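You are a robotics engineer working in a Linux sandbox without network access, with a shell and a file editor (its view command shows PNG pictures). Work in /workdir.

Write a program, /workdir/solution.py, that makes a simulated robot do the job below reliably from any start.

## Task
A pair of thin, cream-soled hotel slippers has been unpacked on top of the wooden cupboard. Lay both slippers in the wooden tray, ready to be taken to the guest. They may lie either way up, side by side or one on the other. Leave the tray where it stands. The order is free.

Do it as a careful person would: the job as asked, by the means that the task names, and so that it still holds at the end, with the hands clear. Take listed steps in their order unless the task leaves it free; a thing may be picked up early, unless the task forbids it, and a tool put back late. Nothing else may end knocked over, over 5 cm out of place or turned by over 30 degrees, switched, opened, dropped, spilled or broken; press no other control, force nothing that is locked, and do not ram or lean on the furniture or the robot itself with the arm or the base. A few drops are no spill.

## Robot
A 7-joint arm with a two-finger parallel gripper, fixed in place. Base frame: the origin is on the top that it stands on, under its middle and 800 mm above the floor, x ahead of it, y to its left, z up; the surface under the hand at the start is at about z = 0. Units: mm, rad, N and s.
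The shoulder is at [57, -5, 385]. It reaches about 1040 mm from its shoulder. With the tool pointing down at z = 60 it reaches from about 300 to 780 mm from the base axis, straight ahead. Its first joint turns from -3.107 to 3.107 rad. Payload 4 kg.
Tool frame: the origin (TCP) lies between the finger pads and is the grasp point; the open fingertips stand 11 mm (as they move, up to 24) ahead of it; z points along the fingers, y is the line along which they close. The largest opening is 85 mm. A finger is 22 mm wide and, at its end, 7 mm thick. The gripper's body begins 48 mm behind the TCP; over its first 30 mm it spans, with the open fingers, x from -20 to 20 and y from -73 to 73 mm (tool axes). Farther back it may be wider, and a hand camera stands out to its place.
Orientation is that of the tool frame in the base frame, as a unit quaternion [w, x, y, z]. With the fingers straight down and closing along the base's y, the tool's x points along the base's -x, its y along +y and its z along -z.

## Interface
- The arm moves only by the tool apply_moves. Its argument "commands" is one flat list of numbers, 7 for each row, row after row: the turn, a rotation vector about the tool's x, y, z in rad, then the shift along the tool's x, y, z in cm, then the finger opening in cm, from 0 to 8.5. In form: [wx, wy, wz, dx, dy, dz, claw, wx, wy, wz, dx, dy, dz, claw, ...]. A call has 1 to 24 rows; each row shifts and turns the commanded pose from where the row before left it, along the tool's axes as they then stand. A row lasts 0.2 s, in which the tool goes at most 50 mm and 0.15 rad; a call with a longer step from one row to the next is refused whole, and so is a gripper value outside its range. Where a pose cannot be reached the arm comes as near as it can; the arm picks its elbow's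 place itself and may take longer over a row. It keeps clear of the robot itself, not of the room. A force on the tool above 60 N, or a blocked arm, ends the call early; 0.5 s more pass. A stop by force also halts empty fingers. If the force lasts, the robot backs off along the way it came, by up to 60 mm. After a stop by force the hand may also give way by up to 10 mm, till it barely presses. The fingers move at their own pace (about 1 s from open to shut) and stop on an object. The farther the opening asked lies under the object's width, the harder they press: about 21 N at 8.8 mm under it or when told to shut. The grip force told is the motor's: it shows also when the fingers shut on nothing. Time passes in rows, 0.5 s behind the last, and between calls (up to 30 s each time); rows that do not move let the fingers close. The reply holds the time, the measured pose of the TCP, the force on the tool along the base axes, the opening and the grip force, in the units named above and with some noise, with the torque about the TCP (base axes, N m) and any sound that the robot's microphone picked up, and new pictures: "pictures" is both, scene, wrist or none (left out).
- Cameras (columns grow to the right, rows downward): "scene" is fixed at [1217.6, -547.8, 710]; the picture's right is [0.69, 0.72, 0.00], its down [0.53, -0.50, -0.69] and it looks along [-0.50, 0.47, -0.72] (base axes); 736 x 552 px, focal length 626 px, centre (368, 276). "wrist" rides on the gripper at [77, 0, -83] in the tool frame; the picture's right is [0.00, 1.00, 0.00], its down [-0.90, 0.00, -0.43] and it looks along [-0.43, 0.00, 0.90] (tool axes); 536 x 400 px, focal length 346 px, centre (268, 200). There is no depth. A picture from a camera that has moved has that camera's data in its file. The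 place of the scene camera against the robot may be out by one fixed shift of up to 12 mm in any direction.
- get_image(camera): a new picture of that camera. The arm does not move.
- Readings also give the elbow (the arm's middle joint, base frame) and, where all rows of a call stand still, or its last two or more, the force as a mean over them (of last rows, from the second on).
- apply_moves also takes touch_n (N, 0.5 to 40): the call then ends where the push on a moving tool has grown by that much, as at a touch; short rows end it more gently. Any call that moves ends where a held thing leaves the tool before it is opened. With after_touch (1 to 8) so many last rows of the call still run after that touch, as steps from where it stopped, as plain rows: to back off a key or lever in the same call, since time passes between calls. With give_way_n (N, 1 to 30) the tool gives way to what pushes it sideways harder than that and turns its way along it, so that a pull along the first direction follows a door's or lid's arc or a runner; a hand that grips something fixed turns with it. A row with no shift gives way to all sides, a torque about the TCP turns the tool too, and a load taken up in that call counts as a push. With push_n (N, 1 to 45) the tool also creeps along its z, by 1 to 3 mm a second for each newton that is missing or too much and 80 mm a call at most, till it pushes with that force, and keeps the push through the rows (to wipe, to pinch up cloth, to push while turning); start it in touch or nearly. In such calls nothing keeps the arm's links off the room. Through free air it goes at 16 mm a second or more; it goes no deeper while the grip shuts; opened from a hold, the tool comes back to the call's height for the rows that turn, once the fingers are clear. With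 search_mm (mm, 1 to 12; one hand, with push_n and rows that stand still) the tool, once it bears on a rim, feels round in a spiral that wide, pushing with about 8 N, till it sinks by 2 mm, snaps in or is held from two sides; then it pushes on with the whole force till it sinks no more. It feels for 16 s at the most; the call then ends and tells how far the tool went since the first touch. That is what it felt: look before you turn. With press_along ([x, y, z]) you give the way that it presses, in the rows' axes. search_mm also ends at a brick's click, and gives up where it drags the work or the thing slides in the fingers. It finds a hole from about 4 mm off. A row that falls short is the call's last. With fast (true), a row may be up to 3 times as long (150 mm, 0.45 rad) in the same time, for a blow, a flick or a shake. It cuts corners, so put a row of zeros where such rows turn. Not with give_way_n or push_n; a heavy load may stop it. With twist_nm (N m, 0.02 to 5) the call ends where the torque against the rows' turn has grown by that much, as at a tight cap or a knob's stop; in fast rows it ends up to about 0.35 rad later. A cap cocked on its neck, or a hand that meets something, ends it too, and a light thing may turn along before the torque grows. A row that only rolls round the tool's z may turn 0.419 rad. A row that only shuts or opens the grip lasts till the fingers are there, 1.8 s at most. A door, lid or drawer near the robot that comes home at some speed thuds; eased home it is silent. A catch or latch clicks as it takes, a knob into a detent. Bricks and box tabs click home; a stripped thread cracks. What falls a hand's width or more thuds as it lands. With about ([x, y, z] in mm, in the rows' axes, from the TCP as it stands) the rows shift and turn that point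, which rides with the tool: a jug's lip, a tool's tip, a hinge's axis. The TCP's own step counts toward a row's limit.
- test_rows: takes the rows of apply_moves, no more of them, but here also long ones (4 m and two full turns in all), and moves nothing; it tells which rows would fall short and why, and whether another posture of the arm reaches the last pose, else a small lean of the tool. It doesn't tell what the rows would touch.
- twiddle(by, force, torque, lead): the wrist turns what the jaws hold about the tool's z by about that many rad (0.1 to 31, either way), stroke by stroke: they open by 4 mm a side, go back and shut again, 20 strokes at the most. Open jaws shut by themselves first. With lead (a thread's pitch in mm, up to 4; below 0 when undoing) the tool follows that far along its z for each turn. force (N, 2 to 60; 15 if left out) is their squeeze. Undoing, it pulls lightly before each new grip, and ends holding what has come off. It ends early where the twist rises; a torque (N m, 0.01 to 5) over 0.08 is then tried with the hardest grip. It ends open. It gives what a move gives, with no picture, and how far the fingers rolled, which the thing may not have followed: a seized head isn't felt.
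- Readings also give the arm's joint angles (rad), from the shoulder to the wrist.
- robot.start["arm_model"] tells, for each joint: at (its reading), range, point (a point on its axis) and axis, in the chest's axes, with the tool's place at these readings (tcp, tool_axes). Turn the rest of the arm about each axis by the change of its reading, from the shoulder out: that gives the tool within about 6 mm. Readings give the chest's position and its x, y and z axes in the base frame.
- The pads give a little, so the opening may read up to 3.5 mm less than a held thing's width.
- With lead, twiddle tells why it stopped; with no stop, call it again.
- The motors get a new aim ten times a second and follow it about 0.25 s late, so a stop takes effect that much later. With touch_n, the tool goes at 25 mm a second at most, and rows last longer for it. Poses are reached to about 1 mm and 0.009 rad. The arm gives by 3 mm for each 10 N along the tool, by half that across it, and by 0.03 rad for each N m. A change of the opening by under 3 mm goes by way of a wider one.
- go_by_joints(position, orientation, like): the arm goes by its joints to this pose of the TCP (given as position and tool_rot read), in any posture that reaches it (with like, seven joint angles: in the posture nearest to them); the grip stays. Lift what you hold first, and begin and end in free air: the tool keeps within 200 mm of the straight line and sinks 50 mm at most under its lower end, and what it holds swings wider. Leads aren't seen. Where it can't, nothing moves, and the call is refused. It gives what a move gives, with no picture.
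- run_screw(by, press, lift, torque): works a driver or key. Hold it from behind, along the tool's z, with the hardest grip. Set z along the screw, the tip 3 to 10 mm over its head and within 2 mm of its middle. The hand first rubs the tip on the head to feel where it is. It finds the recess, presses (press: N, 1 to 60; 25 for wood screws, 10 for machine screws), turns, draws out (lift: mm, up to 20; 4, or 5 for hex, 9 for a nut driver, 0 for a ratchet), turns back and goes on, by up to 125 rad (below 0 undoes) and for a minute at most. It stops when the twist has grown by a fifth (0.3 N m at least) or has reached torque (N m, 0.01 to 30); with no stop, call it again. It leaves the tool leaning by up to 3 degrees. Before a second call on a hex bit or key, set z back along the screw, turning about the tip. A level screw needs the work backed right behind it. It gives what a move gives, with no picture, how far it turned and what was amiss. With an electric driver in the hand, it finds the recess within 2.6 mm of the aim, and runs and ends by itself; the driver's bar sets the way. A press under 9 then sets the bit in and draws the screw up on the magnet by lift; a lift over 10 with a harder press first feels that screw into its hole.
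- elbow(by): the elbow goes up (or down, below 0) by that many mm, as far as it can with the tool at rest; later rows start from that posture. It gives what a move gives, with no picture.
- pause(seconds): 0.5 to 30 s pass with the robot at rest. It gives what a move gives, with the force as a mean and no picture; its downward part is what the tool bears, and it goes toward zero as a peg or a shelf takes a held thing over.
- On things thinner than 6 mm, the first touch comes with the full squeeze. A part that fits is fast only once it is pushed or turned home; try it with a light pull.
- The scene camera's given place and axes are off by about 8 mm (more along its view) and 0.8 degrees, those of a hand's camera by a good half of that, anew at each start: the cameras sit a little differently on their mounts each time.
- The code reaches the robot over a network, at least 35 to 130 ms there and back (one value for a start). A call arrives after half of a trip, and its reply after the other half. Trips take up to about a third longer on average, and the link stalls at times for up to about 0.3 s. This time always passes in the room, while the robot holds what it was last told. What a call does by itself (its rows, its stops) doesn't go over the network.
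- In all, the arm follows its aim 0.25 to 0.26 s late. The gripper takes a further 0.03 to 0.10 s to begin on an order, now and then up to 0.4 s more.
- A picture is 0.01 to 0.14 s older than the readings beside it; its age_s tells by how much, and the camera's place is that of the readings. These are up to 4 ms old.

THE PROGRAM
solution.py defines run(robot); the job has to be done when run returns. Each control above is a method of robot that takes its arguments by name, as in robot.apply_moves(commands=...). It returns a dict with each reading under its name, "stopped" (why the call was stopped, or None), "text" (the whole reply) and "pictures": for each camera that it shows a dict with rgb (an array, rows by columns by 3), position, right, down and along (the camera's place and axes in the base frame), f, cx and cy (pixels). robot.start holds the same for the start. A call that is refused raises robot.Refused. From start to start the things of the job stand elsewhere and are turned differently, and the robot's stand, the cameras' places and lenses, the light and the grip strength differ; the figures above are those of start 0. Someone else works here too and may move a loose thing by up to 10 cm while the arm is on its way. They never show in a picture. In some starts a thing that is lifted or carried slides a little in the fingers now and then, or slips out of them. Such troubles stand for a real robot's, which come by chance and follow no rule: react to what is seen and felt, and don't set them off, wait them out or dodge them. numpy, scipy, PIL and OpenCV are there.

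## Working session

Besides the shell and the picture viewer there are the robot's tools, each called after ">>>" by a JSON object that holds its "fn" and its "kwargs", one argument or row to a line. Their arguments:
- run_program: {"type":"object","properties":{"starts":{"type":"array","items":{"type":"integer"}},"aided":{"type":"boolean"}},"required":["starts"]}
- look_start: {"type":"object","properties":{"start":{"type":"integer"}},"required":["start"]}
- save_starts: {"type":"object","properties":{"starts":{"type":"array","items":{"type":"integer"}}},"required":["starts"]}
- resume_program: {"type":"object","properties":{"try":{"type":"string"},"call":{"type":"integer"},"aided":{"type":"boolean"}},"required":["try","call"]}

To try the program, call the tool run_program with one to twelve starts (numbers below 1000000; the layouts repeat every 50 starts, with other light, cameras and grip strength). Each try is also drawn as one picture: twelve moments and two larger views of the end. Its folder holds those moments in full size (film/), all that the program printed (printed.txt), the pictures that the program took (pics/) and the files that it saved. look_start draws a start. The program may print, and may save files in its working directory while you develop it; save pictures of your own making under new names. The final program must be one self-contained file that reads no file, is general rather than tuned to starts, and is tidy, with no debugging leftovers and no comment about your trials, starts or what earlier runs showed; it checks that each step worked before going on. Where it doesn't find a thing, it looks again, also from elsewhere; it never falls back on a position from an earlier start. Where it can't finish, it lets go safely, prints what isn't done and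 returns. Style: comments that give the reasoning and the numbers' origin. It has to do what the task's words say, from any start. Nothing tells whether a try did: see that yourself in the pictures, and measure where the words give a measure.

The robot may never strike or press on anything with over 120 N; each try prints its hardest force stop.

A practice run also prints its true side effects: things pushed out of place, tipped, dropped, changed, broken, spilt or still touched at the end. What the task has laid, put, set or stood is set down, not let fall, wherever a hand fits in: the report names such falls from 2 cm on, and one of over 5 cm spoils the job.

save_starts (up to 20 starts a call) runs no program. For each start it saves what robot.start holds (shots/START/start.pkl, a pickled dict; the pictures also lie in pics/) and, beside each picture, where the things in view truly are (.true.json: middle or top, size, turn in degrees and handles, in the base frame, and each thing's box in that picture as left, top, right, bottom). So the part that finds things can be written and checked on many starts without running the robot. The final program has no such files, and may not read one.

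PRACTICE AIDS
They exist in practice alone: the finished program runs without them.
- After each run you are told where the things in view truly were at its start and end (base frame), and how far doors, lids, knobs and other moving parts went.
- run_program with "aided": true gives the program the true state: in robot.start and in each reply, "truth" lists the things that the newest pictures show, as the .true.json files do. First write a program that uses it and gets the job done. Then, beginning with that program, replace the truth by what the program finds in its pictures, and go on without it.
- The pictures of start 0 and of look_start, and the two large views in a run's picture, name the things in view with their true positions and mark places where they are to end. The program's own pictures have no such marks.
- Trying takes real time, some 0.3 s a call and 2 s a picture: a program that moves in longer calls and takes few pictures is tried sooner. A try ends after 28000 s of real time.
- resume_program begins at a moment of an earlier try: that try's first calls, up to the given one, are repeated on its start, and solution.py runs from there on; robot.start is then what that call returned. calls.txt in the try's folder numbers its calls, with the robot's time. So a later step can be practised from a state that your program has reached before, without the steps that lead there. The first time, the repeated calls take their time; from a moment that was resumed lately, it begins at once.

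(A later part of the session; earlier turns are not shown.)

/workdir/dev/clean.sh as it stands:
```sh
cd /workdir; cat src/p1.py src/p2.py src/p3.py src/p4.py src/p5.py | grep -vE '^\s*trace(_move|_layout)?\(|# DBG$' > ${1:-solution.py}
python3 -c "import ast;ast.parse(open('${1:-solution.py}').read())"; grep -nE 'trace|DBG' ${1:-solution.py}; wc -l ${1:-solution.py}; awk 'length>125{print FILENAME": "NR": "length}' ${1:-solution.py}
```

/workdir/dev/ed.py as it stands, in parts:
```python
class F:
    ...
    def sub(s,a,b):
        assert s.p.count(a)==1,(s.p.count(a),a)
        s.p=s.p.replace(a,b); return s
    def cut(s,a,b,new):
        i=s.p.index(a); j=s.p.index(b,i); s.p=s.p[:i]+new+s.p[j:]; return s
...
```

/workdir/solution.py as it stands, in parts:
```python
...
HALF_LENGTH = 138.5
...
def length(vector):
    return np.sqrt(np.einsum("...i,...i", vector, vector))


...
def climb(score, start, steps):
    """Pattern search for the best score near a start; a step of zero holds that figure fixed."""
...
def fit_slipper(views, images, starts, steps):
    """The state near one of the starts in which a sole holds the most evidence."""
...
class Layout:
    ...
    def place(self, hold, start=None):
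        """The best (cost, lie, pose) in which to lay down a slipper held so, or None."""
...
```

```bash
cd /workdir && cat dev/ed.py && grep -n "start" src/p1.py src/p2.py src/p3.py | head -30 && grep -n -B3 -A6 "height = state\[3\] + HALF" src/p5.py
```

```text
class F:
    def __init__(s,n): s.n=f'/workdir/src/{n}.py'; s.p=open(s.n).read()
    def sub(s,a,b):
        assert s.p.count(a)==1,(s.p.count(a),a)
        s.p=s.p.replace(a,b); return s
    def cut(s,a,b,new):
        i=s.p.index(a); j=s.p.index(b,i); s.p=s.p[:i]+new+s.p[j:]; return s
    def __enter__(s): return s
    def __exit__(s,t,*a):
        if t is None: open(s.n,'w').write(s.p)
src/p2.py:125:def climb(score, start, steps):
src/p2.py:126:    """Pattern search for the best score near a start; a step of zero holds that figure fixed."""
src/p2.py:128:    best, size = np.array(start, float), 1.0
src/p2.py:220:        # The pull toward the start settles only what the pictures leave open.
src/p2.py:244:def fit_slipper(views, images, starts, steps):
src/p2.py:245:    """The state near one of the starts in which a sole holds the most evidence."""
src/p2.py:252:    states = np.array([climb(score, start, steps) for start in starts])
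src/p2.py:316:    # Heel and toe are much alike, so the best start in each of six directions is followed up.
src/p3.py:189:    def place(self, hold, start=None):
src/p3.py:196:        if start is not None:
src/p3.py:197:            cost = cost + 5 * np.abs(poses[:, 3] - start[3]) + 0.02 * length(lies[:, :2] - start[:2])
209-        """How high the held slipper's toe hangs, as the hand's camera sees it."""
210-        view = self.look()
211-        state = fit_held(view, view.tcp + 8 * view.tool[:, 2], lie[2])
212:        height = state[3] + HALF_LENGTH * np.sin(state[4])
213-        trace("   toe %.0f slope %.0f behind %.0f" % (height, np.degrees(state[4]), length(np.r_[state[:2], state[3]] - view.tcp - 8 * view.tool[:, 2])))
214-        return height
215-
216-    def carrying(self, lies, hold, turns):
217-        """Poses that carry a slipper over these lies, tipped up by the 12 degrees that its toe sags."""
218-        forward = unit(lies[..., 2])
```

```bash
cd /workdir && cd dev && python3 - <<'E'
from ed import F
with F('p2') as f:
    f.sub("def climb(score, start, steps):","def climb(score, guess, steps):")
    f.sub("best score near a start;","best score near a guess;")
    f.sub("np.array(start, float), 1.0","np.array(guess, float), 1.0")
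    f.sub("The pull toward the start settles","The pull toward the first guess settles")
    f.sub("def fit_slipper(views, images, starts, steps):","def fit_slipper(views, images, guesses, steps):")
    f.sub("near one of the starts in","near one of the guesses in")
    f.sub("[climb(score, start, steps) for start in starts]","[climb(score, guess, steps) for guess in guesses]")
    f.sub("so the best start in each","so the best guess in each")
with F('p3') as f:
    f.sub("def place(self, hold, start=None):","def place(self, hold, origin=None):")
    f.sub("if start is not None:","if origin is not None:")
    f.sub("start[3]) + 0.02 * length(lies[:, :2] - start[:2])","origin[3]) + 0.02 * length(lies[:, :2] - origin[:2])")
with F('p5') as f:
    f.cut("        height = state[3] + HALF_LENGTH * np.sin(state[4])\n","\n    def carrying","        return state[3] + HALF_LENGTH * np.sin(state[4])\n")
E
cd .. && grep -n "start=" src/*.py; sh dev/clean.sh && python3 -m pyflakes solution.py 2>&1 | head; python3 -c "import solution; print('ok')"; md5sum solution.py; ls runs | sed 's/.*_start//' | sort -n | uniq | tr '\n' ' '
```

```text
1554 solution.py
python3.13: No module named pyflakes
ok
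c792f497834da4c0375905ed4eee2fb0  solution.py
0 1 3 6 7 8 10 12 13 14 15 16 21 23 24 29 34 36 40 41 47 101 102 103 104 105 107 109 111 113 114 117 118 119 120 122 125 126 127 128 130 131 132 133 135 137 138 139 142 143 144 145 146 147 148 149 163 200 201 202 203 205 206 207 208 209 210 211 212 213 214 215 216 217 218 219 220 221 222 223 224 225 227 228 229 231 234 235 236 237 240 241 242 244 245 247 252 253 257 261 268 273 276 283 284 287 293 1000 1001 1002 1003 1004 1005 1006 1007 1008 1009 1010 2003 2010 2012 2024 2029 2044 2053 2059 2079 2091 
```

>>> {"fn": "run_program", "kwargs": {
  "starts": [300,301,302,303,304,305,306,307,308,309,310,311]
}}

```text
start 300: the program ran to its end; ended at 199 s after 95 calls; force stops 0; side effects: none; picture: runs/047_start300/film.png
truly, at the start (base frame, mm): grey-edged slipper middle [312.0, -78.0, 6.0]; tea tray top [879.0, 2.0, 9.0], turned 136.0 degrees; grey-edged slipper middle [308.0, 69.0, 6.0]; wooden tray middle [879.0, 2.0, 31.0], turned 136.0 degrees; top amenity cupboard drawer middle [500.0, -46.0, -170.0], slid to 0.0 (shut 0.0, open 308.0)
truly, at the end (base frame, mm): grey-edged slipper middle [885.0, 4.0, 23.0]; tea tray top [879.0, 2.0, 9.0], turned 135.0 degrees; grey-edged slipper middle [862.0, -19.0, 15.0]
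truly, parts that move: top amenity cupboard drawer slides from 0 (shut) to 308 (open) mm: 0 at the start, 0 to 0 on the way, 0 at the end; middle amenity cupboard drawer slides from 0 (shut) to 308 (open) mm: 0 at the start, 0 to 0 on the way, 0 at the end
Both slippers lie in the tray.

start 301: the program ran to its end; ended at 206 s after 93 calls; force stops 0; side effects: none; picture: runs/047_start301/film.png
truly, at the start (base frame, mm): grey-edged slipper middle [362.0, -28.0, 6.0]; tea tray top [934.0, 90.0, 9.0], turned 19.0 degrees; grey-edged slipper middle [358.0, 119.0, 6.0]
truly, at the end (base frame, mm): grey-edged slipper middle [933.0, 82.0, 22.0]; tea tray top [934.0, 90.0, 9.0], turned 19.0 degrees; grey-edged slipper middle [919.0, 121.0, 15.0]
truly, parts that move: top amenity cupboard drawer slides from 0 (shut) to 308 (open) mm: 0 at the start, 0 to 0 on the way, 0 at the end; middle amenity cupboard drawer slides from 0 (shut) to 308 (open) mm: 0 at the start, 0 to 0 on the way, 0 at the end
Both slippers lie in the tray.

start 302: the program ran to its end; ended at 157 s after 74 calls; force stops 0; side effects: none; picture: runs/047_start302/film.png
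truly, at the start (base frame, mm): grey-edged slipper middle [312.0, -28.0, 6.0]; tea tray top [686.0, 28.0, 9.0], turned -4.0 degrees; grey-edged slipper middle [308.0, 119.0, 6.0]; wooden tray middle [686.0, 28.0, 31.0], turned -4.0 degrees
truly, at the end (base frame, mm): grey-edged slipper middle [721.0, 43.0, 23.0]; tea tray top [686.0, 28.0, 9.0], turned -4.0 degrees; grey-edged slipper middle [635.0, 38.0, 15.0]; wooden tray middle [686.0, 28.0, 31.0], turned -4.0 degrees
truly, parts that move: top amenity cupboard drawer slides from 0 (shut) to 308 (open) mm: 0 at the start, 0 to 0 on the way, 0 at the end; middle amenity cupboard drawer slides from 0 (shut) to 308 (open) mm: 0 at the start, 0 to 0 on the way, 0 at the end; left amenity cupboard door turns from 0 (shut) to 108 (open) degrees: 0 at the start, 0 to 0 on the way, 0 at the end
Both slippers lie in the tray.

start 303: the program ran to its end; ended at 163 s after 76 calls; force stops 0; side effects: none; picture: runs/047_start303/film.png
truly, at the start (base frame, mm): grey-edged slipper middle [362.0, -28.0, 6.0]; tea tray top [875.0, -11.0, 9.0], turned 169.0 degrees; grey-edged slipper middle [358.0, 119.0, 6.0]
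truly, at the end (base frame, mm): grey-edged slipper middle [875.0, -27.0, 15.0]; tea tray top [875.0, -11.0, 9.0], turned 169.0 degrees; grey-edged slipper middle [879.0, 4.0, 23.0]
truly, parts that move: top amenity cupboard drawer slides from 0 (shut) to 308 (open) mm: 0 at the start, 0 to 0 on the way, 0 at the end; left amenity cupboard door turns from 0 (shut) to 108 (open) degrees: 0 at the start, 0 to 0 on the way, 0 at the end; middle amenity cupboard drawer slides from 0 (shut) to 308 (open) mm: 0 at the start, 0 to 0 on the way, 0 at the end
Both slippers lie in the tray.

start 304: the program ran to its end; ended at 156 s after 74 calls; force stops 0; side effects: none; picture: runs/047_start304/film.png
truly, at the start (base frame, mm): grey-edged slipper middle [362.0, -28.0, 6.0]; tea tray top [838.0, 76.0, 9.0], turned -22.0 degrees; grey-edged slipper middle [358.0, 119.0, 6.0]
truly, at the end (base frame, mm): grey-edged slipper middle [838.0, 77.0, 15.0]; tea tray top [838.0, 76.0, 9.0], turned -22.0 degrees; grey-edged slipper middle [846.0, 95.0, 24.0]
truly, parts that move: top amenity cupboard drawer slides from 0 (shut) to 308 (open) mm: 0 at the start, 0 to 0 on the way, 0 at the end; left amenity cupboard door turns from 0 (shut) to 108 (open) degrees: 0 at the start, 0 to 0 on the way, 0 at the end; middle amenity cupboard drawer slides from 0 (shut) to 308 (open) mm: 0 at the start, 0 to 0 on the way, 0 at the end
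Both slippers lie in the tray.

start 305: the program ran to its end; ended at 200 s after 95 calls; force stops 0; side effects: none; picture: runs/047_start305/film.png
truly, at the start (base frame, mm): grey-edged slipper middle [312.0, -78.0, 6.0]; tea tray top [850.0, 12.0, 9.0], turned 21.0 degrees; grey-edged slipper middle [308.0, 69.0, 6.0]
truly, at the end (base frame, mm): grey-edged slipper middle [847.0, 22.0, 25.0]; tea tray top [850.0, 12.0, 9.0], turned 21.0 degrees; grey-edged slipper middle [842.0, 20.0, 15.0]
truly, parts that move: top amenity cupboard drawer slides from 0 (shut) to 308 (open) mm: 0 at the start, 0 to 0 on the way, 0 at the end; middle amenity cupboard drawer slides from 0 (shut) to 308 (open) mm: 0 at the start, 0 to 0 on the way, 0 at the end
Both slippers lie in the tray.

start 306: the program ran to its end; ended at 237 s after 127 calls; force stops 0; side effects: none; picture: runs/047_start306/film.png
truly, at the start (base frame, mm): grey-edged slipper middle [326.0, -36.0, 6.0]; tea tray top [600.0, 39.0, 13.0], turned 104.0 degrees; grey-edged slipper middle [329.0, 125.0, 6.0]; wooden tray middle [600.0, 39.0, 35.0], turned 104.0 degrees
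truly, at the end (base frame, mm): grey-edged slipper middle [597.0, 17.0, 15.0]; tea tray top [590.0, 38.0, 9.0], turned 105.0 degrees; grey-edged slipper middle [546.0, 78.0, 23.0]; wooden tray middle [590.0, 38.0, 31.0], turned 105.0 degrees
truly, parts that move: top amenity cupboard drawer slides from 0 (shut) to 308 (open) mm: 0 at the start, 0 to 0 on the way, 0 at the end; left amenity cupboard door turns from 0 (shut) to 108 (open) degrees: 0 at the start, 0 to 0 on the way, 0 at the end
Both slippers lie in the tray.

start 307: the program ran to its end; ended at 146 s after 73 calls; force stops 0; side effects: none; picture: runs/047_start307/film.png
truly, at the start (base frame, mm): grey-edged slipper middle [310.0, -27.0, 6.0]; tea tray top [630.0, 87.0, 9.0], turned -162.0 degrees; grey-edged slipper middle [221.0, 93.0, 6.0]
truly, at the end (base frame, mm): grey-edged slipper middle [663.0, 100.0, 23.0]; tea tray top [640.0, 90.0, 9.0], turned -162.0 degrees; grey-edged slipper middle [590.0, 98.0, 15.0]; wooden tray middle [640.0, 90.0, 31.0], turned -162.0 degrees
truly, parts that move: top amenity cupboard drawer slides from 0 (shut) to 308 (open) mm: 0 at the start, 0 to 0 on the way, 0 at the end; left amenity cupboard door turns from 0 (shut) to 108 (open) degrees: 0 at the start, 0 to 0 on the way, 0 at the end; middle amenity cupboard drawer slides from 0 (shut) to 308 (open) mm: 0 at the start, 0 to 0 on the way, 0 at the end
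Both slippers lie in the tray.

start 308: the program ran to its end; ended at 408 s after 227 calls; force stops 0; side effects: none; picture: runs/047_start308/film.png
truly, at the start (base frame, mm): grey-edged slipper middle [307.0, -44.0, 6.0]; tea tray top [515.0, 58.0, 14.0], turned -97.0 degrees; grey-edged slipper middle [284.0, 114.0, 6.0]; wooden tray middle [516.0, 58.0, 36.0], turned -97.0 degrees
truly, at the end (base frame, mm): grey-edged slipper middle [540.0, 67.0, 20.0]; tea tray top [505.0, 70.0, 9.0], turned -98.0 degrees; grey-edged slipper middle [491.0, 123.0, 15.0]; wooden tray middle [505.0, 70.0, 31.0], turned -98.0 degrees
truly, parts that move: top amenity cupboard drawer slides from 0 (shut) to 308 (open) mm: 0 at the start, 0 to 0 on the way, 0 at the end; middle amenity cupboard drawer slides from 0 (shut) to 308 (open) mm: 0 at the start, 0 to 0 on the way, 0 at the end; left amenity cupboard door turns from 0 (shut) to 108 (open) degrees: 0 at the start, 0 to 0 on the way, 0 at the end
Both slippers lie in the tray.

start 309: the program ran to its end; ended at 162 s after 79 calls; force stops 0; side effects: none; picture: runs/047_start309/film.png
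truly, at the start (base frame, mm): grey-edged slipper middle [362.0, -28.0, 6.0]; tea tray top [643.0, 39.0, 9.0], turned -93.0 degrees; grey-edged slipper middle [355.0, 119.0, 6.0]; wooden tray middle [643.0, 39.0, 31.0], turned -93.0 degrees
truly, at the end (base frame, mm): grey-edged slipper middle [638.0, 34.0, 15.0]; tea tray top [646.0, 39.0, 9.0], turned -93.0 degrees; grey-edged slipper middle [680.0, 91.0, 23.0]; wooden tray middle [646.0, 39.0, 31.0], turned -93.0 degrees
truly, parts that move: top amenity cupboard drawer slides from 0 (shut) to 308 (open) mm: 0 at the start, 0 to 0 on the way, 0 at the end
Both slippers lie in the tray.

start 310: the program ran to its end; ended at 151 s after 74 calls; force stops 0; side effects: none; picture: runs/047_start310/film.png
truly, at the start (base frame, mm): grey-edged slipper middle [316.0, -40.0, 16.0]; tea tray top [651.0, -11.0, 12.0], turned -179.0 degrees; grey-edged slipper middle [268.0, 123.0, 6.0]
truly, at the end (base frame, mm): grey-edged slipper middle [700.0, 4.0, 23.0]; tea tray top [662.0, -9.0, 9.0], turned -179.0 degrees; grey-edged slipper middle [622.0, 19.0, 15.0]; wooden tray middle [662.0, -9.0, 31.0], turned -179.0 degrees
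truly, parts that move: top amenity cupboard drawer slides from 0 (shut) to 308 (open) mm: 0 at the start, 0 to 0 on the way, 0 at the end; left amenity cupboard door turns from 0 (shut) to 108 (open) degrees: 0 at the start, 0 to 0 on the way, 0 at the end; middle amenity cupboard drawer slides from 0 (shut) to 308 (open) mm: 0 at the start, 0 to 0 on the way, 0 at the end
Both slippers lie in the tray.

start 311: the program ran to its end; ended at 158 s after 75 calls; force stops 0; side effects: none; picture: runs/047_start311/film.png
truly, at the start (base frame, mm): grey-edged slipper middle [362.0, -28.0, 6.0]; tea tray top [717.0, 51.0, 9.0], turned -75.0 degrees; grey-edged slipper middle [358.0, 119.0, 6.0]; wooden tray middle [717.0, 51.0, 31.0], turned -75.0 degrees
truly, at the end (base frame, mm): grey-edged slipper middle [728.0, 7.0, 23.0]; tea tray top [717.0, 51.0, 9.0], turned -75.0 degrees; grey-edged slipper middle [689.0, 67.0, 15.0]; wooden tray middle [717.0, 51.0, 31.0], turned -75.0 degrees
truly, parts that move: left amenity cupboard door turns from 0 (shut) to 108 (open) degrees: 0 at the start, 0 to 0 on the way, 0 at the end
Both slippers lie in the tray.
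```

```bash
cd /workdir && cat > dev/ends.py <<'E'
import sys,glob
from PIL import Image, ImageDraw
fs=sorted(glob.glob(f'runs/{sys.argv[1]}_*/film.png'))
W,H=534,400
m=Image.new('RGB',(W*4,H*((len(fs)+3)//4)))
for i,f in enumerate(fs):
    im=Image.open(f).convert('RGB').crop((53,600,587,1000)); ImageDraw.Draw(im).text((5,385),f.split('/')[1],fill=(255,255,0))
    m.paste(im,(W*(i%4),H*(i//4)))
m.save(f'ends_{sys.argv[1]}.png')
E
python3 dev/ends.py 047; cat runs/047_*/printed.txt | sort | uniq -c
```

```text
     12 Both slippers lie in the tray.
```

View /workdir/ends_047.png

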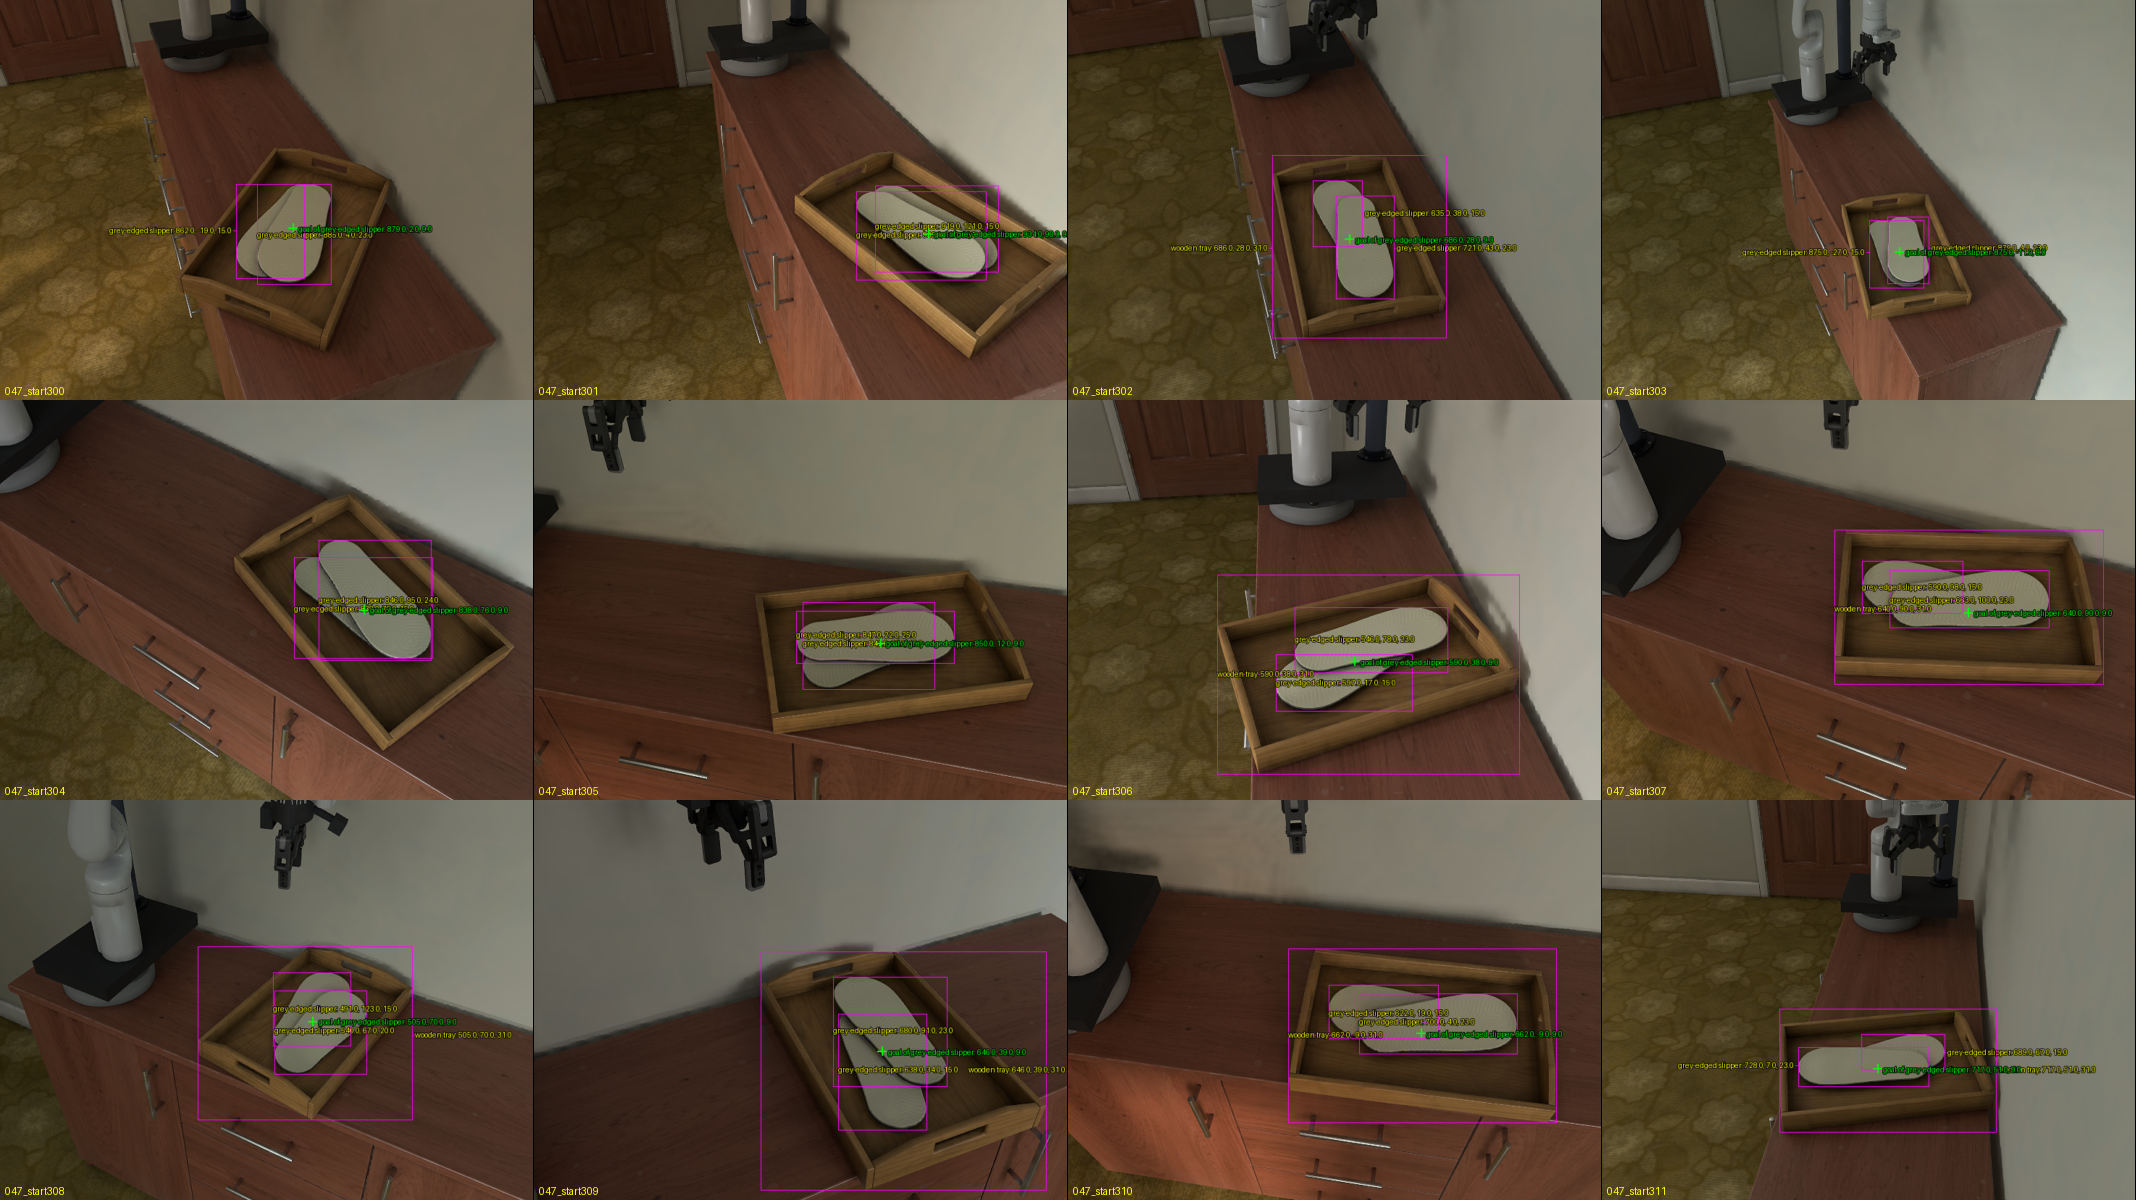

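>>> {"fn": "run_program", "kwargs": {
  "starts": [312,313,314,315,316,317,318,319,320,321,322,323]
}}

```text
start 312: the program ran to its end; ended at 202 s after 94 calls; force stops 0; side effects: none; picture: runs/048_start312/film.png
truly, at the start (base frame, mm): grey-edged slipper middle [362.0, -28.0, 6.0]; tea tray top [952.0, 40.0, 9.0], turned -5.0 degrees; grey-edged slipper middle [358.0, 119.0, 6.0]
truly, at the end (base frame, mm): grey-edged slipper middle [953.0, 52.0, 23.0]; tea tray top [952.0, 40.0, 9.0], turned -5.0 degrees; grey-edged slipper middle [949.0, 15.0, 15.0]
truly, parts that move: top amenity cupboard drawer slides from 0 (shut) to 308 (open) mm: 0 at the start, 0 to 0 on the way, 0 at the end
Both slippers lie in the tray.

start 313: the program ran to its end; ended at 199 s after 94 calls; force stops 0; side effects: none; picture: runs/048_start313/film.png
truly, at the start (base frame, mm): grey-edged slipper middle [362.0, -28.0, 6.0]; tea tray top [932.0, 91.0, 9.0], turned -172.0 degrees; grey-edged slipper middle [358.0, 119.0, 6.0]
truly, at the end (base frame, mm): grey-edged slipper middle [928.0, 126.0, 22.0]; tea tray top [932.0, 91.0, 9.0], turned -172.0 degrees; grey-edged slipper middle [937.0, 86.0, 15.0]
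truly, parts that move: top amenity cupboard drawer slides from 0 (shut) to 308 (open) mm: 0 at the start, 0 to 0 on the way, 0 at the end; middle amenity cupboard drawer slides from 0 (shut) to 308 (open) mm: 0 at the start, 0 to 0 on the way, 0 at the end
Both slippers lie in the tray.

start 314: the program ran to its end; ended at 222 s after 119 calls; force stops 0; side effects: none; picture: runs/048_start314/film.png
truly, at the start (base frame, mm): grey-edged slipper middle [271.0, -79.0, 6.0]; tea tray top [566.0, 135.0, 12.0], turned 174.0 degrees; grey-edged slipper middle [221.0, 116.0, 6.0]; wooden tray middle [567.0, 135.0, 34.0], turned 174.0 degrees
truly, at the end (base frame, mm): grey-edged slipper middle [558.0, 146.0, 15.0]; tea tray top [563.0, 136.0, 9.0], turned 173.0 degrees; grey-edged slipper middle [558.0, 107.0, 22.0]; wooden tray middle [563.0, 136.0, 31.0], turned 173.0 degrees
truly, parts that move: top amenity cupboard drawer slides from 0 (shut) to 308 (open) mm: 0 at the start, 0 to 0 on the way, 0 at the end; left amenity cupboard door turns from 0 (shut) to 108 (open) degrees: 0 at the start, 0 to 0 on the way, 0 at the end
Both slippers lie in the tray.

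start 315: the program ran to its end; ended at 285 s after 146 calls; force stops 0; side effects: none; picture: runs/048_start315/film.png
truly, at the start (base frame, mm): grey-edged slipper middle [310.0, -30.0, 6.0]; tea tray top [630.0, -18.0, 13.0], turned 161.0 degrees; grey-edged slipper middle [290.0, 122.0, 6.0]; wooden tray middle [631.0, -18.0, 35.0], turned 161.0 degrees
truly, at the end (base frame, mm): grey-edged slipper middle [672.0, -50.0, 22.0]; tea tray top [627.0, -19.0, 9.0], turned 162.0 degrees; grey-edged slipper middle [584.0, 5.0, 15.0]; wooden tray middle [627.0, -19.0, 31.0], turned 162.0 degrees
truly, parts that move: top amenity cupboard drawer slides from 0 (shut) to 308 (open) mm: 0 at the start, 0 to 0 on the way, 0 at the end; middle amenity cupboard drawer slides from 0 (shut) to 308 (open) mm: 0 at the start, 0 to 0 on the way, 0 at the end
Both slippers lie in the tray.

start 316: the program ran to its end; ended at 296 s after 165 calls; force stops 0; side effects: none; picture: runs/048_start316/film.png
truly, at the start (base frame, mm): grey-edged slipper middle [391.0, -82.0, 6.0]; tea tray top [608.0, 47.0, 14.0], turned -139.0 degrees; grey-edged slipper middle [264.0, 70.0, 6.0]; wooden tray middle [608.0, 47.0, 36.0], turned -139.0 degrees
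truly, at the end (base frame, mm): grey-edged slipper middle [629.0, 16.0, 19.0]; tea tray top [606.0, 36.0, 9.0], turned -141.0 degrees; grey-edged slipper middle [549.0, 29.0, 15.0]; wooden tray middle [606.0, 36.0, 31.0], turned -141.0 degrees
truly, parts that move: top amenity cupboard drawer slides from 0 (shut) to 308 (open) mm: 0 at the start, 0 to 0 on the way, 0 at the end; left amenity cupboard door turns from 0 (shut) to 108 (open) degrees: 0 at the start, 0 to 0 on the way, 0 at the end; middle amenity cupboard drawer slides from 0 (shut) to 308 (open) mm: 0 at the start, 0 to 0 on the way, 0 at the end
Both slippers lie in the tray.

start 317: the program ran to its end; ended at 163 s after 76 calls; force stops 0; side effects: none; picture: runs/048_start317/film.png
truly, at the start (base frame, mm): grey-edged slipper middle [312.0, -78.0, 6.0]; tea tray top [776.0, -29.0, 9.0], turned 97.0 degrees; grey-edged slipper middle [308.0, 69.0, 6.0]; wooden tray middle [776.0, -29.0, 31.0], turned 97.0 degrees
truly, at the end (base frame, mm): grey-edged slipper middle [755.0, -63.0, 23.0]; tea tray top [776.0, -29.0, 9.0], turned 97.0 degrees; grey-edged slipper middle [753.0, 20.0, 15.0]
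truly, parts that move: top amenity cupboard drawer slides from 0 (shut) to 308 (open) mm: 0 at the start, 0 to 0 on the way, 0 at the end; left amenity cupboard door turns from 0 (shut) to 108 (open) degrees: 0 at the start, 0 to 0 on the way, 0 at the end
Both slippers lie in the tray.

start 318: the program ran to its end; ended at 199 s after 94 calls; force stops 0; side effects: none; picture: runs/048_start318/film.png
truly, at the start (base frame, mm): grey-edged slipper middle [312.0, -28.0, 6.0]; tea tray top [882.0, 45.0, 9.0], turned 127.0 degrees; grey-edged slipper middle [308.0, 119.0, 6.0]
truly, at the end (base frame, mm): grey-edged slipper middle [880.0, 48.0, 23.0]; tea tray top [882.0, 45.0, 9.0], turned 127.0 degrees; grey-edged slipper middle [860.0, 29.0, 15.0]
truly, parts that move: top amenity cupboard drawer slides from 0 (shut) to 308 (open) mm: 0 at the start, 0 to 0 on the way, 0 at the end; middle amenity cupboard drawer slides from 0 (shut) to 308 (open) mm: 0 at the start, 0 to 0 on the way, 0 at the end
Both slippers lie in the tray.

start 319: the program ran to its end; ended at 201 s after 95 calls; force stops 0; side effects: none; picture: runs/048_start319/film.png
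truly, at the start (base frame, mm): grey-edged slipper middle [362.0, -28.0, 6.0]; tea tray top [910.0, -24.0, 9.0], turned -6.0 degrees; grey-edged slipper middle [358.0, 119.0, 6.0]
truly, at the end (base frame, mm): grey-edged slipper middle [904.0, -52.0, 22.0]; tea tray top [910.0, -24.0, 9.0], turned -6.0 degrees; grey-edged slipper middle [909.0, -2.0, 15.0]
truly, parts that move: top amenity cupboard drawer slides from 0 (shut) to 308 (open) mm: 0 at the start, 0 to 0 on the way, 0 at the end; middle amenity cupboard drawer slides from 0 (shut) to 308 (open) mm: 0 at the start, 0 to 0 on the way, 0 at the end
Both slippers lie in the tray.

start 320: the program ran to its end; ended at 209 s after 97 calls; force stops 0; side effects: none; picture: runs/048_start320/film.png
truly, at the start (base frame, mm): grey-edged slipper middle [362.0, -78.0, 6.0]; tea tray top [953.0, 6.0, 9.0], turned -6.0 degrees; grey-edged slipper middle [358.0, 69.0, 6.0]; top amenity cupboard drawer middle [550.0, -47.0, -170.0], slid to 0.0 (shut 0.0, open 308.0)
truly, at the end (base frame, mm): grey-edged slipper middle [953.0, 19.0, 23.0]; tea tray top [953.0, 6.0, 9.0], turned -6.0 degrees; grey-edged slipper middle [931.0, -19.0, 15.0]
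truly, parts that move: top amenity cupboard drawer slides from 0 (shut) to 308 (open) mm: 0 at the start, 0 to 0 on the way, 0 at the end; middle amenity cupboard drawer slides from 0 (shut) to 308 (open) mm: 0 at the start, 0 to 0 on the way, 0 at the end; left amenity cupboard door turns from 0 (shut) to 108 (open) degrees: 0 at the start, 0 to 0 on the way, 0 at the end
Both slippers lie in the tray.

start 321: the program ran to its end; ended at 204 s after 104 calls; force stops 0; side effects: none; picture: runs/048_start321/film.png
truly, at the start (base frame, mm): grey-edged slipper middle [328.0, -85.0, 6.0]; tea tray top [654.0, 98.0, 13.0], turned 0.0 degrees; grey-edged slipper middle [335.0, 111.0, 6.0]; wooden tray middle [654.0, 98.0, 35.0], turned 0.0 degrees
truly, at the end (base frame, mm): grey-edged slipper middle [652.0, 79.0, 16.0]; tea tray top [648.0, 96.0, 9.0], turned 3.0 degrees; grey-edged slipper middle [649.0, 131.0, 21.0]; wooden tray middle [648.0, 96.0, 31.0], turned 3.0 degrees
truly, parts that move: top amenity cupboard drawer slides from 0 (shut) to 308 (open) mm: 0 at the start, 0 to 0 on the way, 0 at the end; left amenity cupboard door turns from 0 (shut) to 108 (open) degrees: 0 at the start, 0 to 0 on the way, 0 at the end
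Both slippers lie in the tray.

start 322: the program ran to its end; ended at 198 s after 95 calls; force stops 0; side effects: none; picture: runs/048_start322/film.png
truly, at the start (base frame, mm): grey-edged slipper middle [362.0, -28.0, 6.0]; tea tray top [863.0, 80.0, 9.0], turned -5.0 degrees; grey-edged slipper middle [358.0, 119.0, 6.0]
truly, at the end (base frame, mm): grey-edged slipper middle [856.0, 47.0, 22.0]; tea tray top [863.0, 80.0, 9.0], turned -5.0 degrees; grey-edged slipper middle [862.0, 98.0, 15.0]
truly, parts that move: top amenity cupboard drawer slides from 0 (shut) to 308 (open) mm: 0 at the start, 0 to 0 on the way, 0 at the end; middle amenity cupboard drawer slides from 0 (shut) to 308 (open) mm: 0 at the start, 0 to 0 on the way, 0 at the end; left amenity cupboard door turns from 0 (shut) to 108 (open) degrees: 0 at the start, 0 to 0 on the way, 0 at the end
Both slippers lie in the tray.

start 323: the program ran to its end; ended at 161 s after 72 calls; force stops 0; side effects: none; picture: runs/048_start323/film.png
truly, at the start (base frame, mm): grey-edged slipper middle [362.0, -28.0, 6.0]; tea tray top [688.0, 68.0, 9.0], turned 87.0 degrees; grey-edged slipper middle [358.0, 119.0, 6.0]; wooden tray middle [688.0, 68.0, 31.0], turned 87.0 degrees
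truly, at the end (base frame, mm): grey-edged slipper middle [706.0, 74.0, 22.0]; tea tray top [688.0, 68.0, 9.0], turned 87.0 degrees; grey-edged slipper middle [667.0, 119.0, 15.0]; wooden tray middle [688.0, 68.0, 31.0], turned 87.0 degrees
truly, parts that move: top amenity cupboard drawer slides from 0 (shut) to 308 (open) mm: 0 at the start, 0 to 0 on the way, 0 at the end; middle amenity cupboard drawer slides from 0 (shut) to 308 (open) mm: 0 at the start, 0 to 0 on the way, 0 at the end; left amenity cupboard door turns from 0 (shut) to 108 (open) degrees: 0 at the start, 0 to 0 on the way, 0 at the end
Both slippers lie in the tray.
```

>>> {"fn": "run_program", "kwargs": {
  "starts": [324,325,326,327,328,329,330,331,332,333,334,335]
}}

```text
start 324: the program ran to its end; ended at 192 s after 94 calls; force stops 0; side effects: none; picture: runs/049_start324/film.png
truly, at the start (base frame, mm): grey-edged slipper middle [28.0, 362.0, 6.0]; tea tray top [-21.0, 897.0, 9.0], turned -70.0 degrees; grey-edged slipper middle [-119.0, 358.0, 6.0]
truly, at the end (base frame, mm): grey-edged slipper middle [-42.0, 887.0, 24.0]; tea tray top [-21.0, 897.0, 9.0], turned -70.0 degrees; grey-edged slipper middle [-53.0, 886.0, 15.0]
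truly, parts that move: top amenity cupboard drawer slides from 0 (shut) to 308 (open) mm: 0 at the start, 0 to 0 on the way, 0 at the end; middle amenity cupboard drawer slides from 0 (shut) to 308 (open) mm: 0 at the start, 0 to 0 on the way, 0 at the end
Both slippers lie in the tray.

start 325: the program ran to its end; ended at 152 s after 72 calls; force stops 0; side effects: none; picture: runs/049_start325/film.png
truly, at the start (base frame, mm): grey-edged slipper middle [359.0, -27.0, 6.0]; tea tray top [727.0, 38.0, 9.0], turned 162.0 degrees; grey-edged slipper middle [358.0, 119.0, 6.0]
truly, at the end (base frame, mm): grey-edged slipper middle [760.0, 35.0, 23.0]; tea tray top [735.0, 39.0, 9.0], turned 163.0 degrees; grey-edged slipper middle [681.0, 41.0, 15.0]
truly, parts that move: top amenity cupboard drawer slides from 0 (shut) to 308 (open) mm: 0 at the start, 0 to 0 on the way, 0 at the end; middle amenity cupboard drawer slides from 0 (shut) to 308 (open) mm: 0 at the start, 0 to 0 on the way, 0 at the end; left amenity cupboard door turns from 0 (shut) to 108 (open) degrees: 0 at the start, 0 to 0 on the way, 0 at the end
Both slippers lie in the tray.

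start 326: the program ran to its end; ended at 154 s after 73 calls; force stops 0; side effects: none; picture: runs/049_start326/film.png
truly, at the start (base frame, mm): grey-edged slipper middle [362.0, -78.0, 6.0]; tea tray top [825.0, -20.0, 9.0], turned 102.0 degrees; grey-edged slipper middle [358.0, 69.0, 6.0]
truly, at the end (base frame, mm): grey-edged slipper middle [844.0, -17.0, 23.0]; tea tray top [825.0, -20.0, 9.0], turned 102.0 degrees; grey-edged slipper middle [812.0, -25.0, 15.0]
truly, parts that move: top amenity cupboard drawer slides from 0 (shut) to 308 (open) mm: 0 at the start, 0 to 0 on the way, 0 at the end; middle amenity cupboard drawer slides from 0 (shut) to 308 (open) mm: 0 at the start, 0 to 0 on the way, 0 at the end; left amenity cupboard door turns from 0 (shut) to 108 (open) degrees: 0 at the start, 0 to 0 on the way, 0 at the end
Both slippers lie in the tray.

start 327: the program ran to its end; ended at 253 s after 143 calls; force stops 0; side effects: none; picture: runs/049_start327/film.png
truly, at the start (base frame, mm): grey-edged slipper middle [342.0, -29.0, 6.0]; tea tray top [679.0, 75.0, 13.0], turned 169.0 degrees; grey-edged slipper middle [333.0, 120.0, 6.0]; wooden tray middle [679.0, 75.0, 35.0], turned 169.0 degrees
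truly, at the end (base frame, mm): grey-edged slipper middle [713.0, 91.0, 22.0]; tea tray top [676.0, 78.0, 9.0], turned 168.0 degrees; grey-edged slipper middle [621.0, 72.0, 15.0]; wooden tray middle [676.0, 78.0, 31.0], turned 168.0 degrees
truly, parts that move: top amenity cupboard drawer slides from 0 (shut) to 308 (open) mm: 0 at the start, 0 to 0 on the way, 0 at the end
Both slippers lie in the tray.

start 328: the program ran to its end; ended at 161 s after 75 calls; force stops 0; side effects: none; picture: runs/049_start328/film.png
truly, at the start (base frame, mm): grey-edged slipper middle [312.0, -28.0, 6.0]; tea tray top [776.0, 56.0, 9.0], turned 86.0 degrees; grey-edged slipper middle [308.0, 119.0, 6.0]; wooden tray middle [776.0, 56.0, 31.0], turned 86.0 degrees; top amenity cupboard drawer middle [500.0, 3.0, -170.0], slid to 0.0 (shut 0.0, open 308.0)
truly, at the end (base frame, mm): grey-edged slipper middle [748.0, 46.0, 23.0]; tea tray top [776.0, 56.0, 9.0], turned 86.0 degrees; grey-edged slipper middle [758.0, 100.0, 15.0]
truly, parts that move: top amenity cupboard drawer slides from 0 (shut) to 308 (open) mm: 0 at the start, 0 to 0 on the way, 0 at the end; left amenity cupboard door turns from 0 (shut) to 108 (open) degrees: 0 at the start, 0 to 0 on the way, 0 at the end
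Both slippers lie in the tray.

start 329: the program ran to its end; ended at 265 s after 142 calls; force stops 0; side effects: none; picture: runs/049_start329/film.png
truly, at the start (base frame, mm): grey-edged slipper middle [340.0, -5.0, 6.0]; tea tray top [642.0, -7.0, 13.0], turned 168.0 degrees; grey-edged slipper middle [280.0, 113.0, 6.0]; wooden tray middle [643.0, -7.0, 35.0], turned 168.0 degrees
truly, at the end (base frame, mm): grey-edged slipper middle [683.0, -21.0, 22.0]; tea tray top [639.0, -5.0, 9.0], turned 166.0 degrees; grey-edged slipper middle [590.0, 15.0, 15.0]; wooden tray middle [639.0, -5.0, 31.0], turned 166.0 degrees
truly, parts that move: top amenity cupboard drawer slides from 0 (shut) to 308 (open) mm: 0 at the start, 0 to 0 on the way, 0 at the end; middle amenity cupboard drawer slides from 0 (shut) to 308 (open) mm: 0 at the start, 0 to 0 on the way, 0 at the end
Both slippers lie in the tray.

start 330: the program ran to its end; ended at 194 s after 100 calls; force stops 0; side effects: none; picture: runs/049_start330/film.png
truly, at the start (base frame, mm): grey-edged slipper middle [312.0, -28.0, 6.0]; tea tray top [631.0, 46.0, 12.0], turned -60.0 degrees; grey-edged slipper middle [291.0, 117.0, 6.0]; wooden tray middle [632.0, 46.0, 34.0], turned -60.0 degrees
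truly, at the end (base frame, mm): grey-edged slipper middle [637.0, 51.0, 15.0]; tea tray top [630.0, 46.0, 9.0], turned -60.0 degrees; grey-edged slipper middle [611.0, 31.0, 23.0]; wooden tray middle [630.0, 46.0, 31.0], turned -60.0 degrees
truly, parts that move: top amenity cupboard drawer slides from 0 (shut) to 308 (open) mm: 0 at the start, 0 to 0 on the way, 0 at the end; left amenity cupboard door turns from 0 (shut) to 108 (open) degrees: 0 at the start, 0 to 0 on the way, 0 at the end; middle amenity cupboard drawer slides from 0 (shut) to 308 (open) mm: 0 at the start, 0 to 0 on the way, 0 at the end
Both slippers lie in the tray.

start 331: the program ran to its end; ended at 187 s after 102 calls; force stops 0; side effects: none; picture: runs/049_start331/film.png
truly, at the start (base frame, mm): grey-edged slipper middle [362.0, -28.0, 6.0]; tea tray top [705.0, 86.0, 12.0], turned -167.0 degrees; grey-edged slipper middle [345.0, 116.0, 6.0]; wooden tray middle [705.0, 86.0, 34.0], turned -167.0 degrees
truly, at the end (base frame, mm): grey-edged slipper middle [712.0, 67.0, 15.0]; tea tray top [705.0, 86.0, 9.0], turned -166.0 degrees; grey-edged slipper middle [699.0, 107.0, 22.0]; wooden tray middle [705.0, 86.0, 31.0], turned -166.0 degrees
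truly, parts that move: left amenity cupboard door turns from 0 (shut) to 108 (open) degrees: 0 at the start, 0 to 0 on the way, 0 at the end
Both slippers lie in the tray.

start 332: the program ran to its end; ended at 234 s after 123 calls; force stops 0; side effects: none; picture: runs/049_start332/film.png
truly, at the start (base frame, mm): grey-edged slipper middle [347.0, -35.0, 6.0]; tea tray top [654.0, 42.0, 13.0], turned -37.0 degrees; grey-edged slipper middle [343.0, 119.0, 6.0]
truly, at the end (base frame, mm): grey-edged slipper middle [651.0, 46.0, 15.0]; tea tray top [652.0, 44.0, 9.0], turned -38.0 degrees; grey-edged slipper middle [633.0, 22.0, 23.0]; wooden tray middle [652.0, 44.0, 31.0], turned -38.0 degrees
truly, parts that move: top amenity cupboard drawer slides from 0 (shut) to 308 (open) mm: 0 at the start, 0 to 0 on the way, 0 at the end; left amenity cupboard door turns from 0 (shut) to 108 (open) degrees: 0 at the start, 0 to 0 on the way, 0 at the end; middle amenity cupboard drawer slides from 0 (shut) to 308 (open) mm: 0 at the start, 0 to 0 on the way, 0 at the end
Both slippers lie in the tray.

start 333: the program ran to its end; ended at 159 s after 76 calls; force stops 0; side effects: none; picture: runs/049_start333/film.png
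truly, at the start (base frame, mm): grey-edged slipper middle [362.0, -28.0, 6.0]; tea tray top [800.0, 30.0, 9.0], turned -154.0 degrees; grey-edged slipper middle [358.0, 119.0, 6.0]
truly, at the end (base frame, mm): grey-edged slipper middle [803.0, 34.0, 15.0]; tea tray top [800.0, 30.0, 9.0], turned -154.0 degrees; grey-edged slipper middle [811.0, 14.0, 24.0]
truly, parts that move: top amenity cupboard drawer slides from 0 (shut) to 308 (open) mm: 0 at the start, 0 to 0 on the way, 0 at the end; left amenity cupboard door turns from 0 (shut) to 108 (open) degrees: 0 at the start, 0 to 0 on the way, 0 at the end; middle amenity cupboard drawer slides from 0 (shut) to 308 (open) mm: 0 at the start, 0 to 0 on the way, 0 at the end
Both slippers lie in the tray.

start 334: the program ran to its end; ended at 195 s after 95 calls; force stops 0; side effects: none; picture: runs/049_start334/film.png
truly, at the start (base frame, mm): grey-edged slipper middle [362.0, -78.0, 6.0]; tea tray top [970.0, -6.0, 9.0], turned -74.0 degrees; grey-edged slipper middle [358.0, 69.0, 6.0]
truly, at the end (base frame, mm): grey-edged slipper middle [956.0, -7.0, 24.0]; tea tray top [970.0, -6.0, 9.0], turned -74.0 degrees; grey-edged slipper middle [933.0, -16.0, 15.0]
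truly, parts that move: top amenity cupboard drawer slides from 0 (shut) to 308 (open) mm: 0 at the start, 0 to 0 on the way, 0 at the end; left amenity cupboard door turns from 0 (shut) to 108 (open) degrees: 0 at the start, 0 to 0 on the way, 0 at the end
Both slippers lie in the tray.

start 335: the program ran to its end; ended at 152 s after 73 calls; force stops 0; side effects: none; picture: runs/049_start335/film.png
truly, at the start (base frame, mm): grey-edged slipper middle [312.0, -28.0, 6.0]; tea tray top [727.0, 44.0, 9.0], turned 162.0 degrees; grey-edged slipper middle [308.0, 119.0, 6.0]; wooden tray middle [727.0, 44.0, 31.0], turned 162.0 degrees
truly, at the end (base frame, mm): grey-edged slipper middle [741.0, 33.0, 23.0]; tea tray top [727.0, 44.0, 9.0], turned 162.0 degrees; grey-edged slipper middle [672.0, 31.0, 15.0]; wooden tray middle [727.0, 44.0, 31.0], turned 162.0 degrees
truly, parts that move: top amenity cupboard drawer slides from 0 (shut) to 308 (open) mm: 0 at the start, 0 to 0 on the way, 0 at the end; middle amenity cupboard drawer slides from 0 (shut) to 308 (open) mm: 0 at the start, 0 to 0 on the way, 0 at the end; left amenity cupboard door turns from 0 (shut) to 108 (open) degrees: 0 at the start, 0 to 0 on the way, 0 at the end
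Both slippers lie in the tray.
```

```bash
cd /workdir && python3 dev/ends.py 048; cat runs/048_*/printed.txt | sort | uniq -c
```

```text
     12 Both slippers lie in the tray.
```

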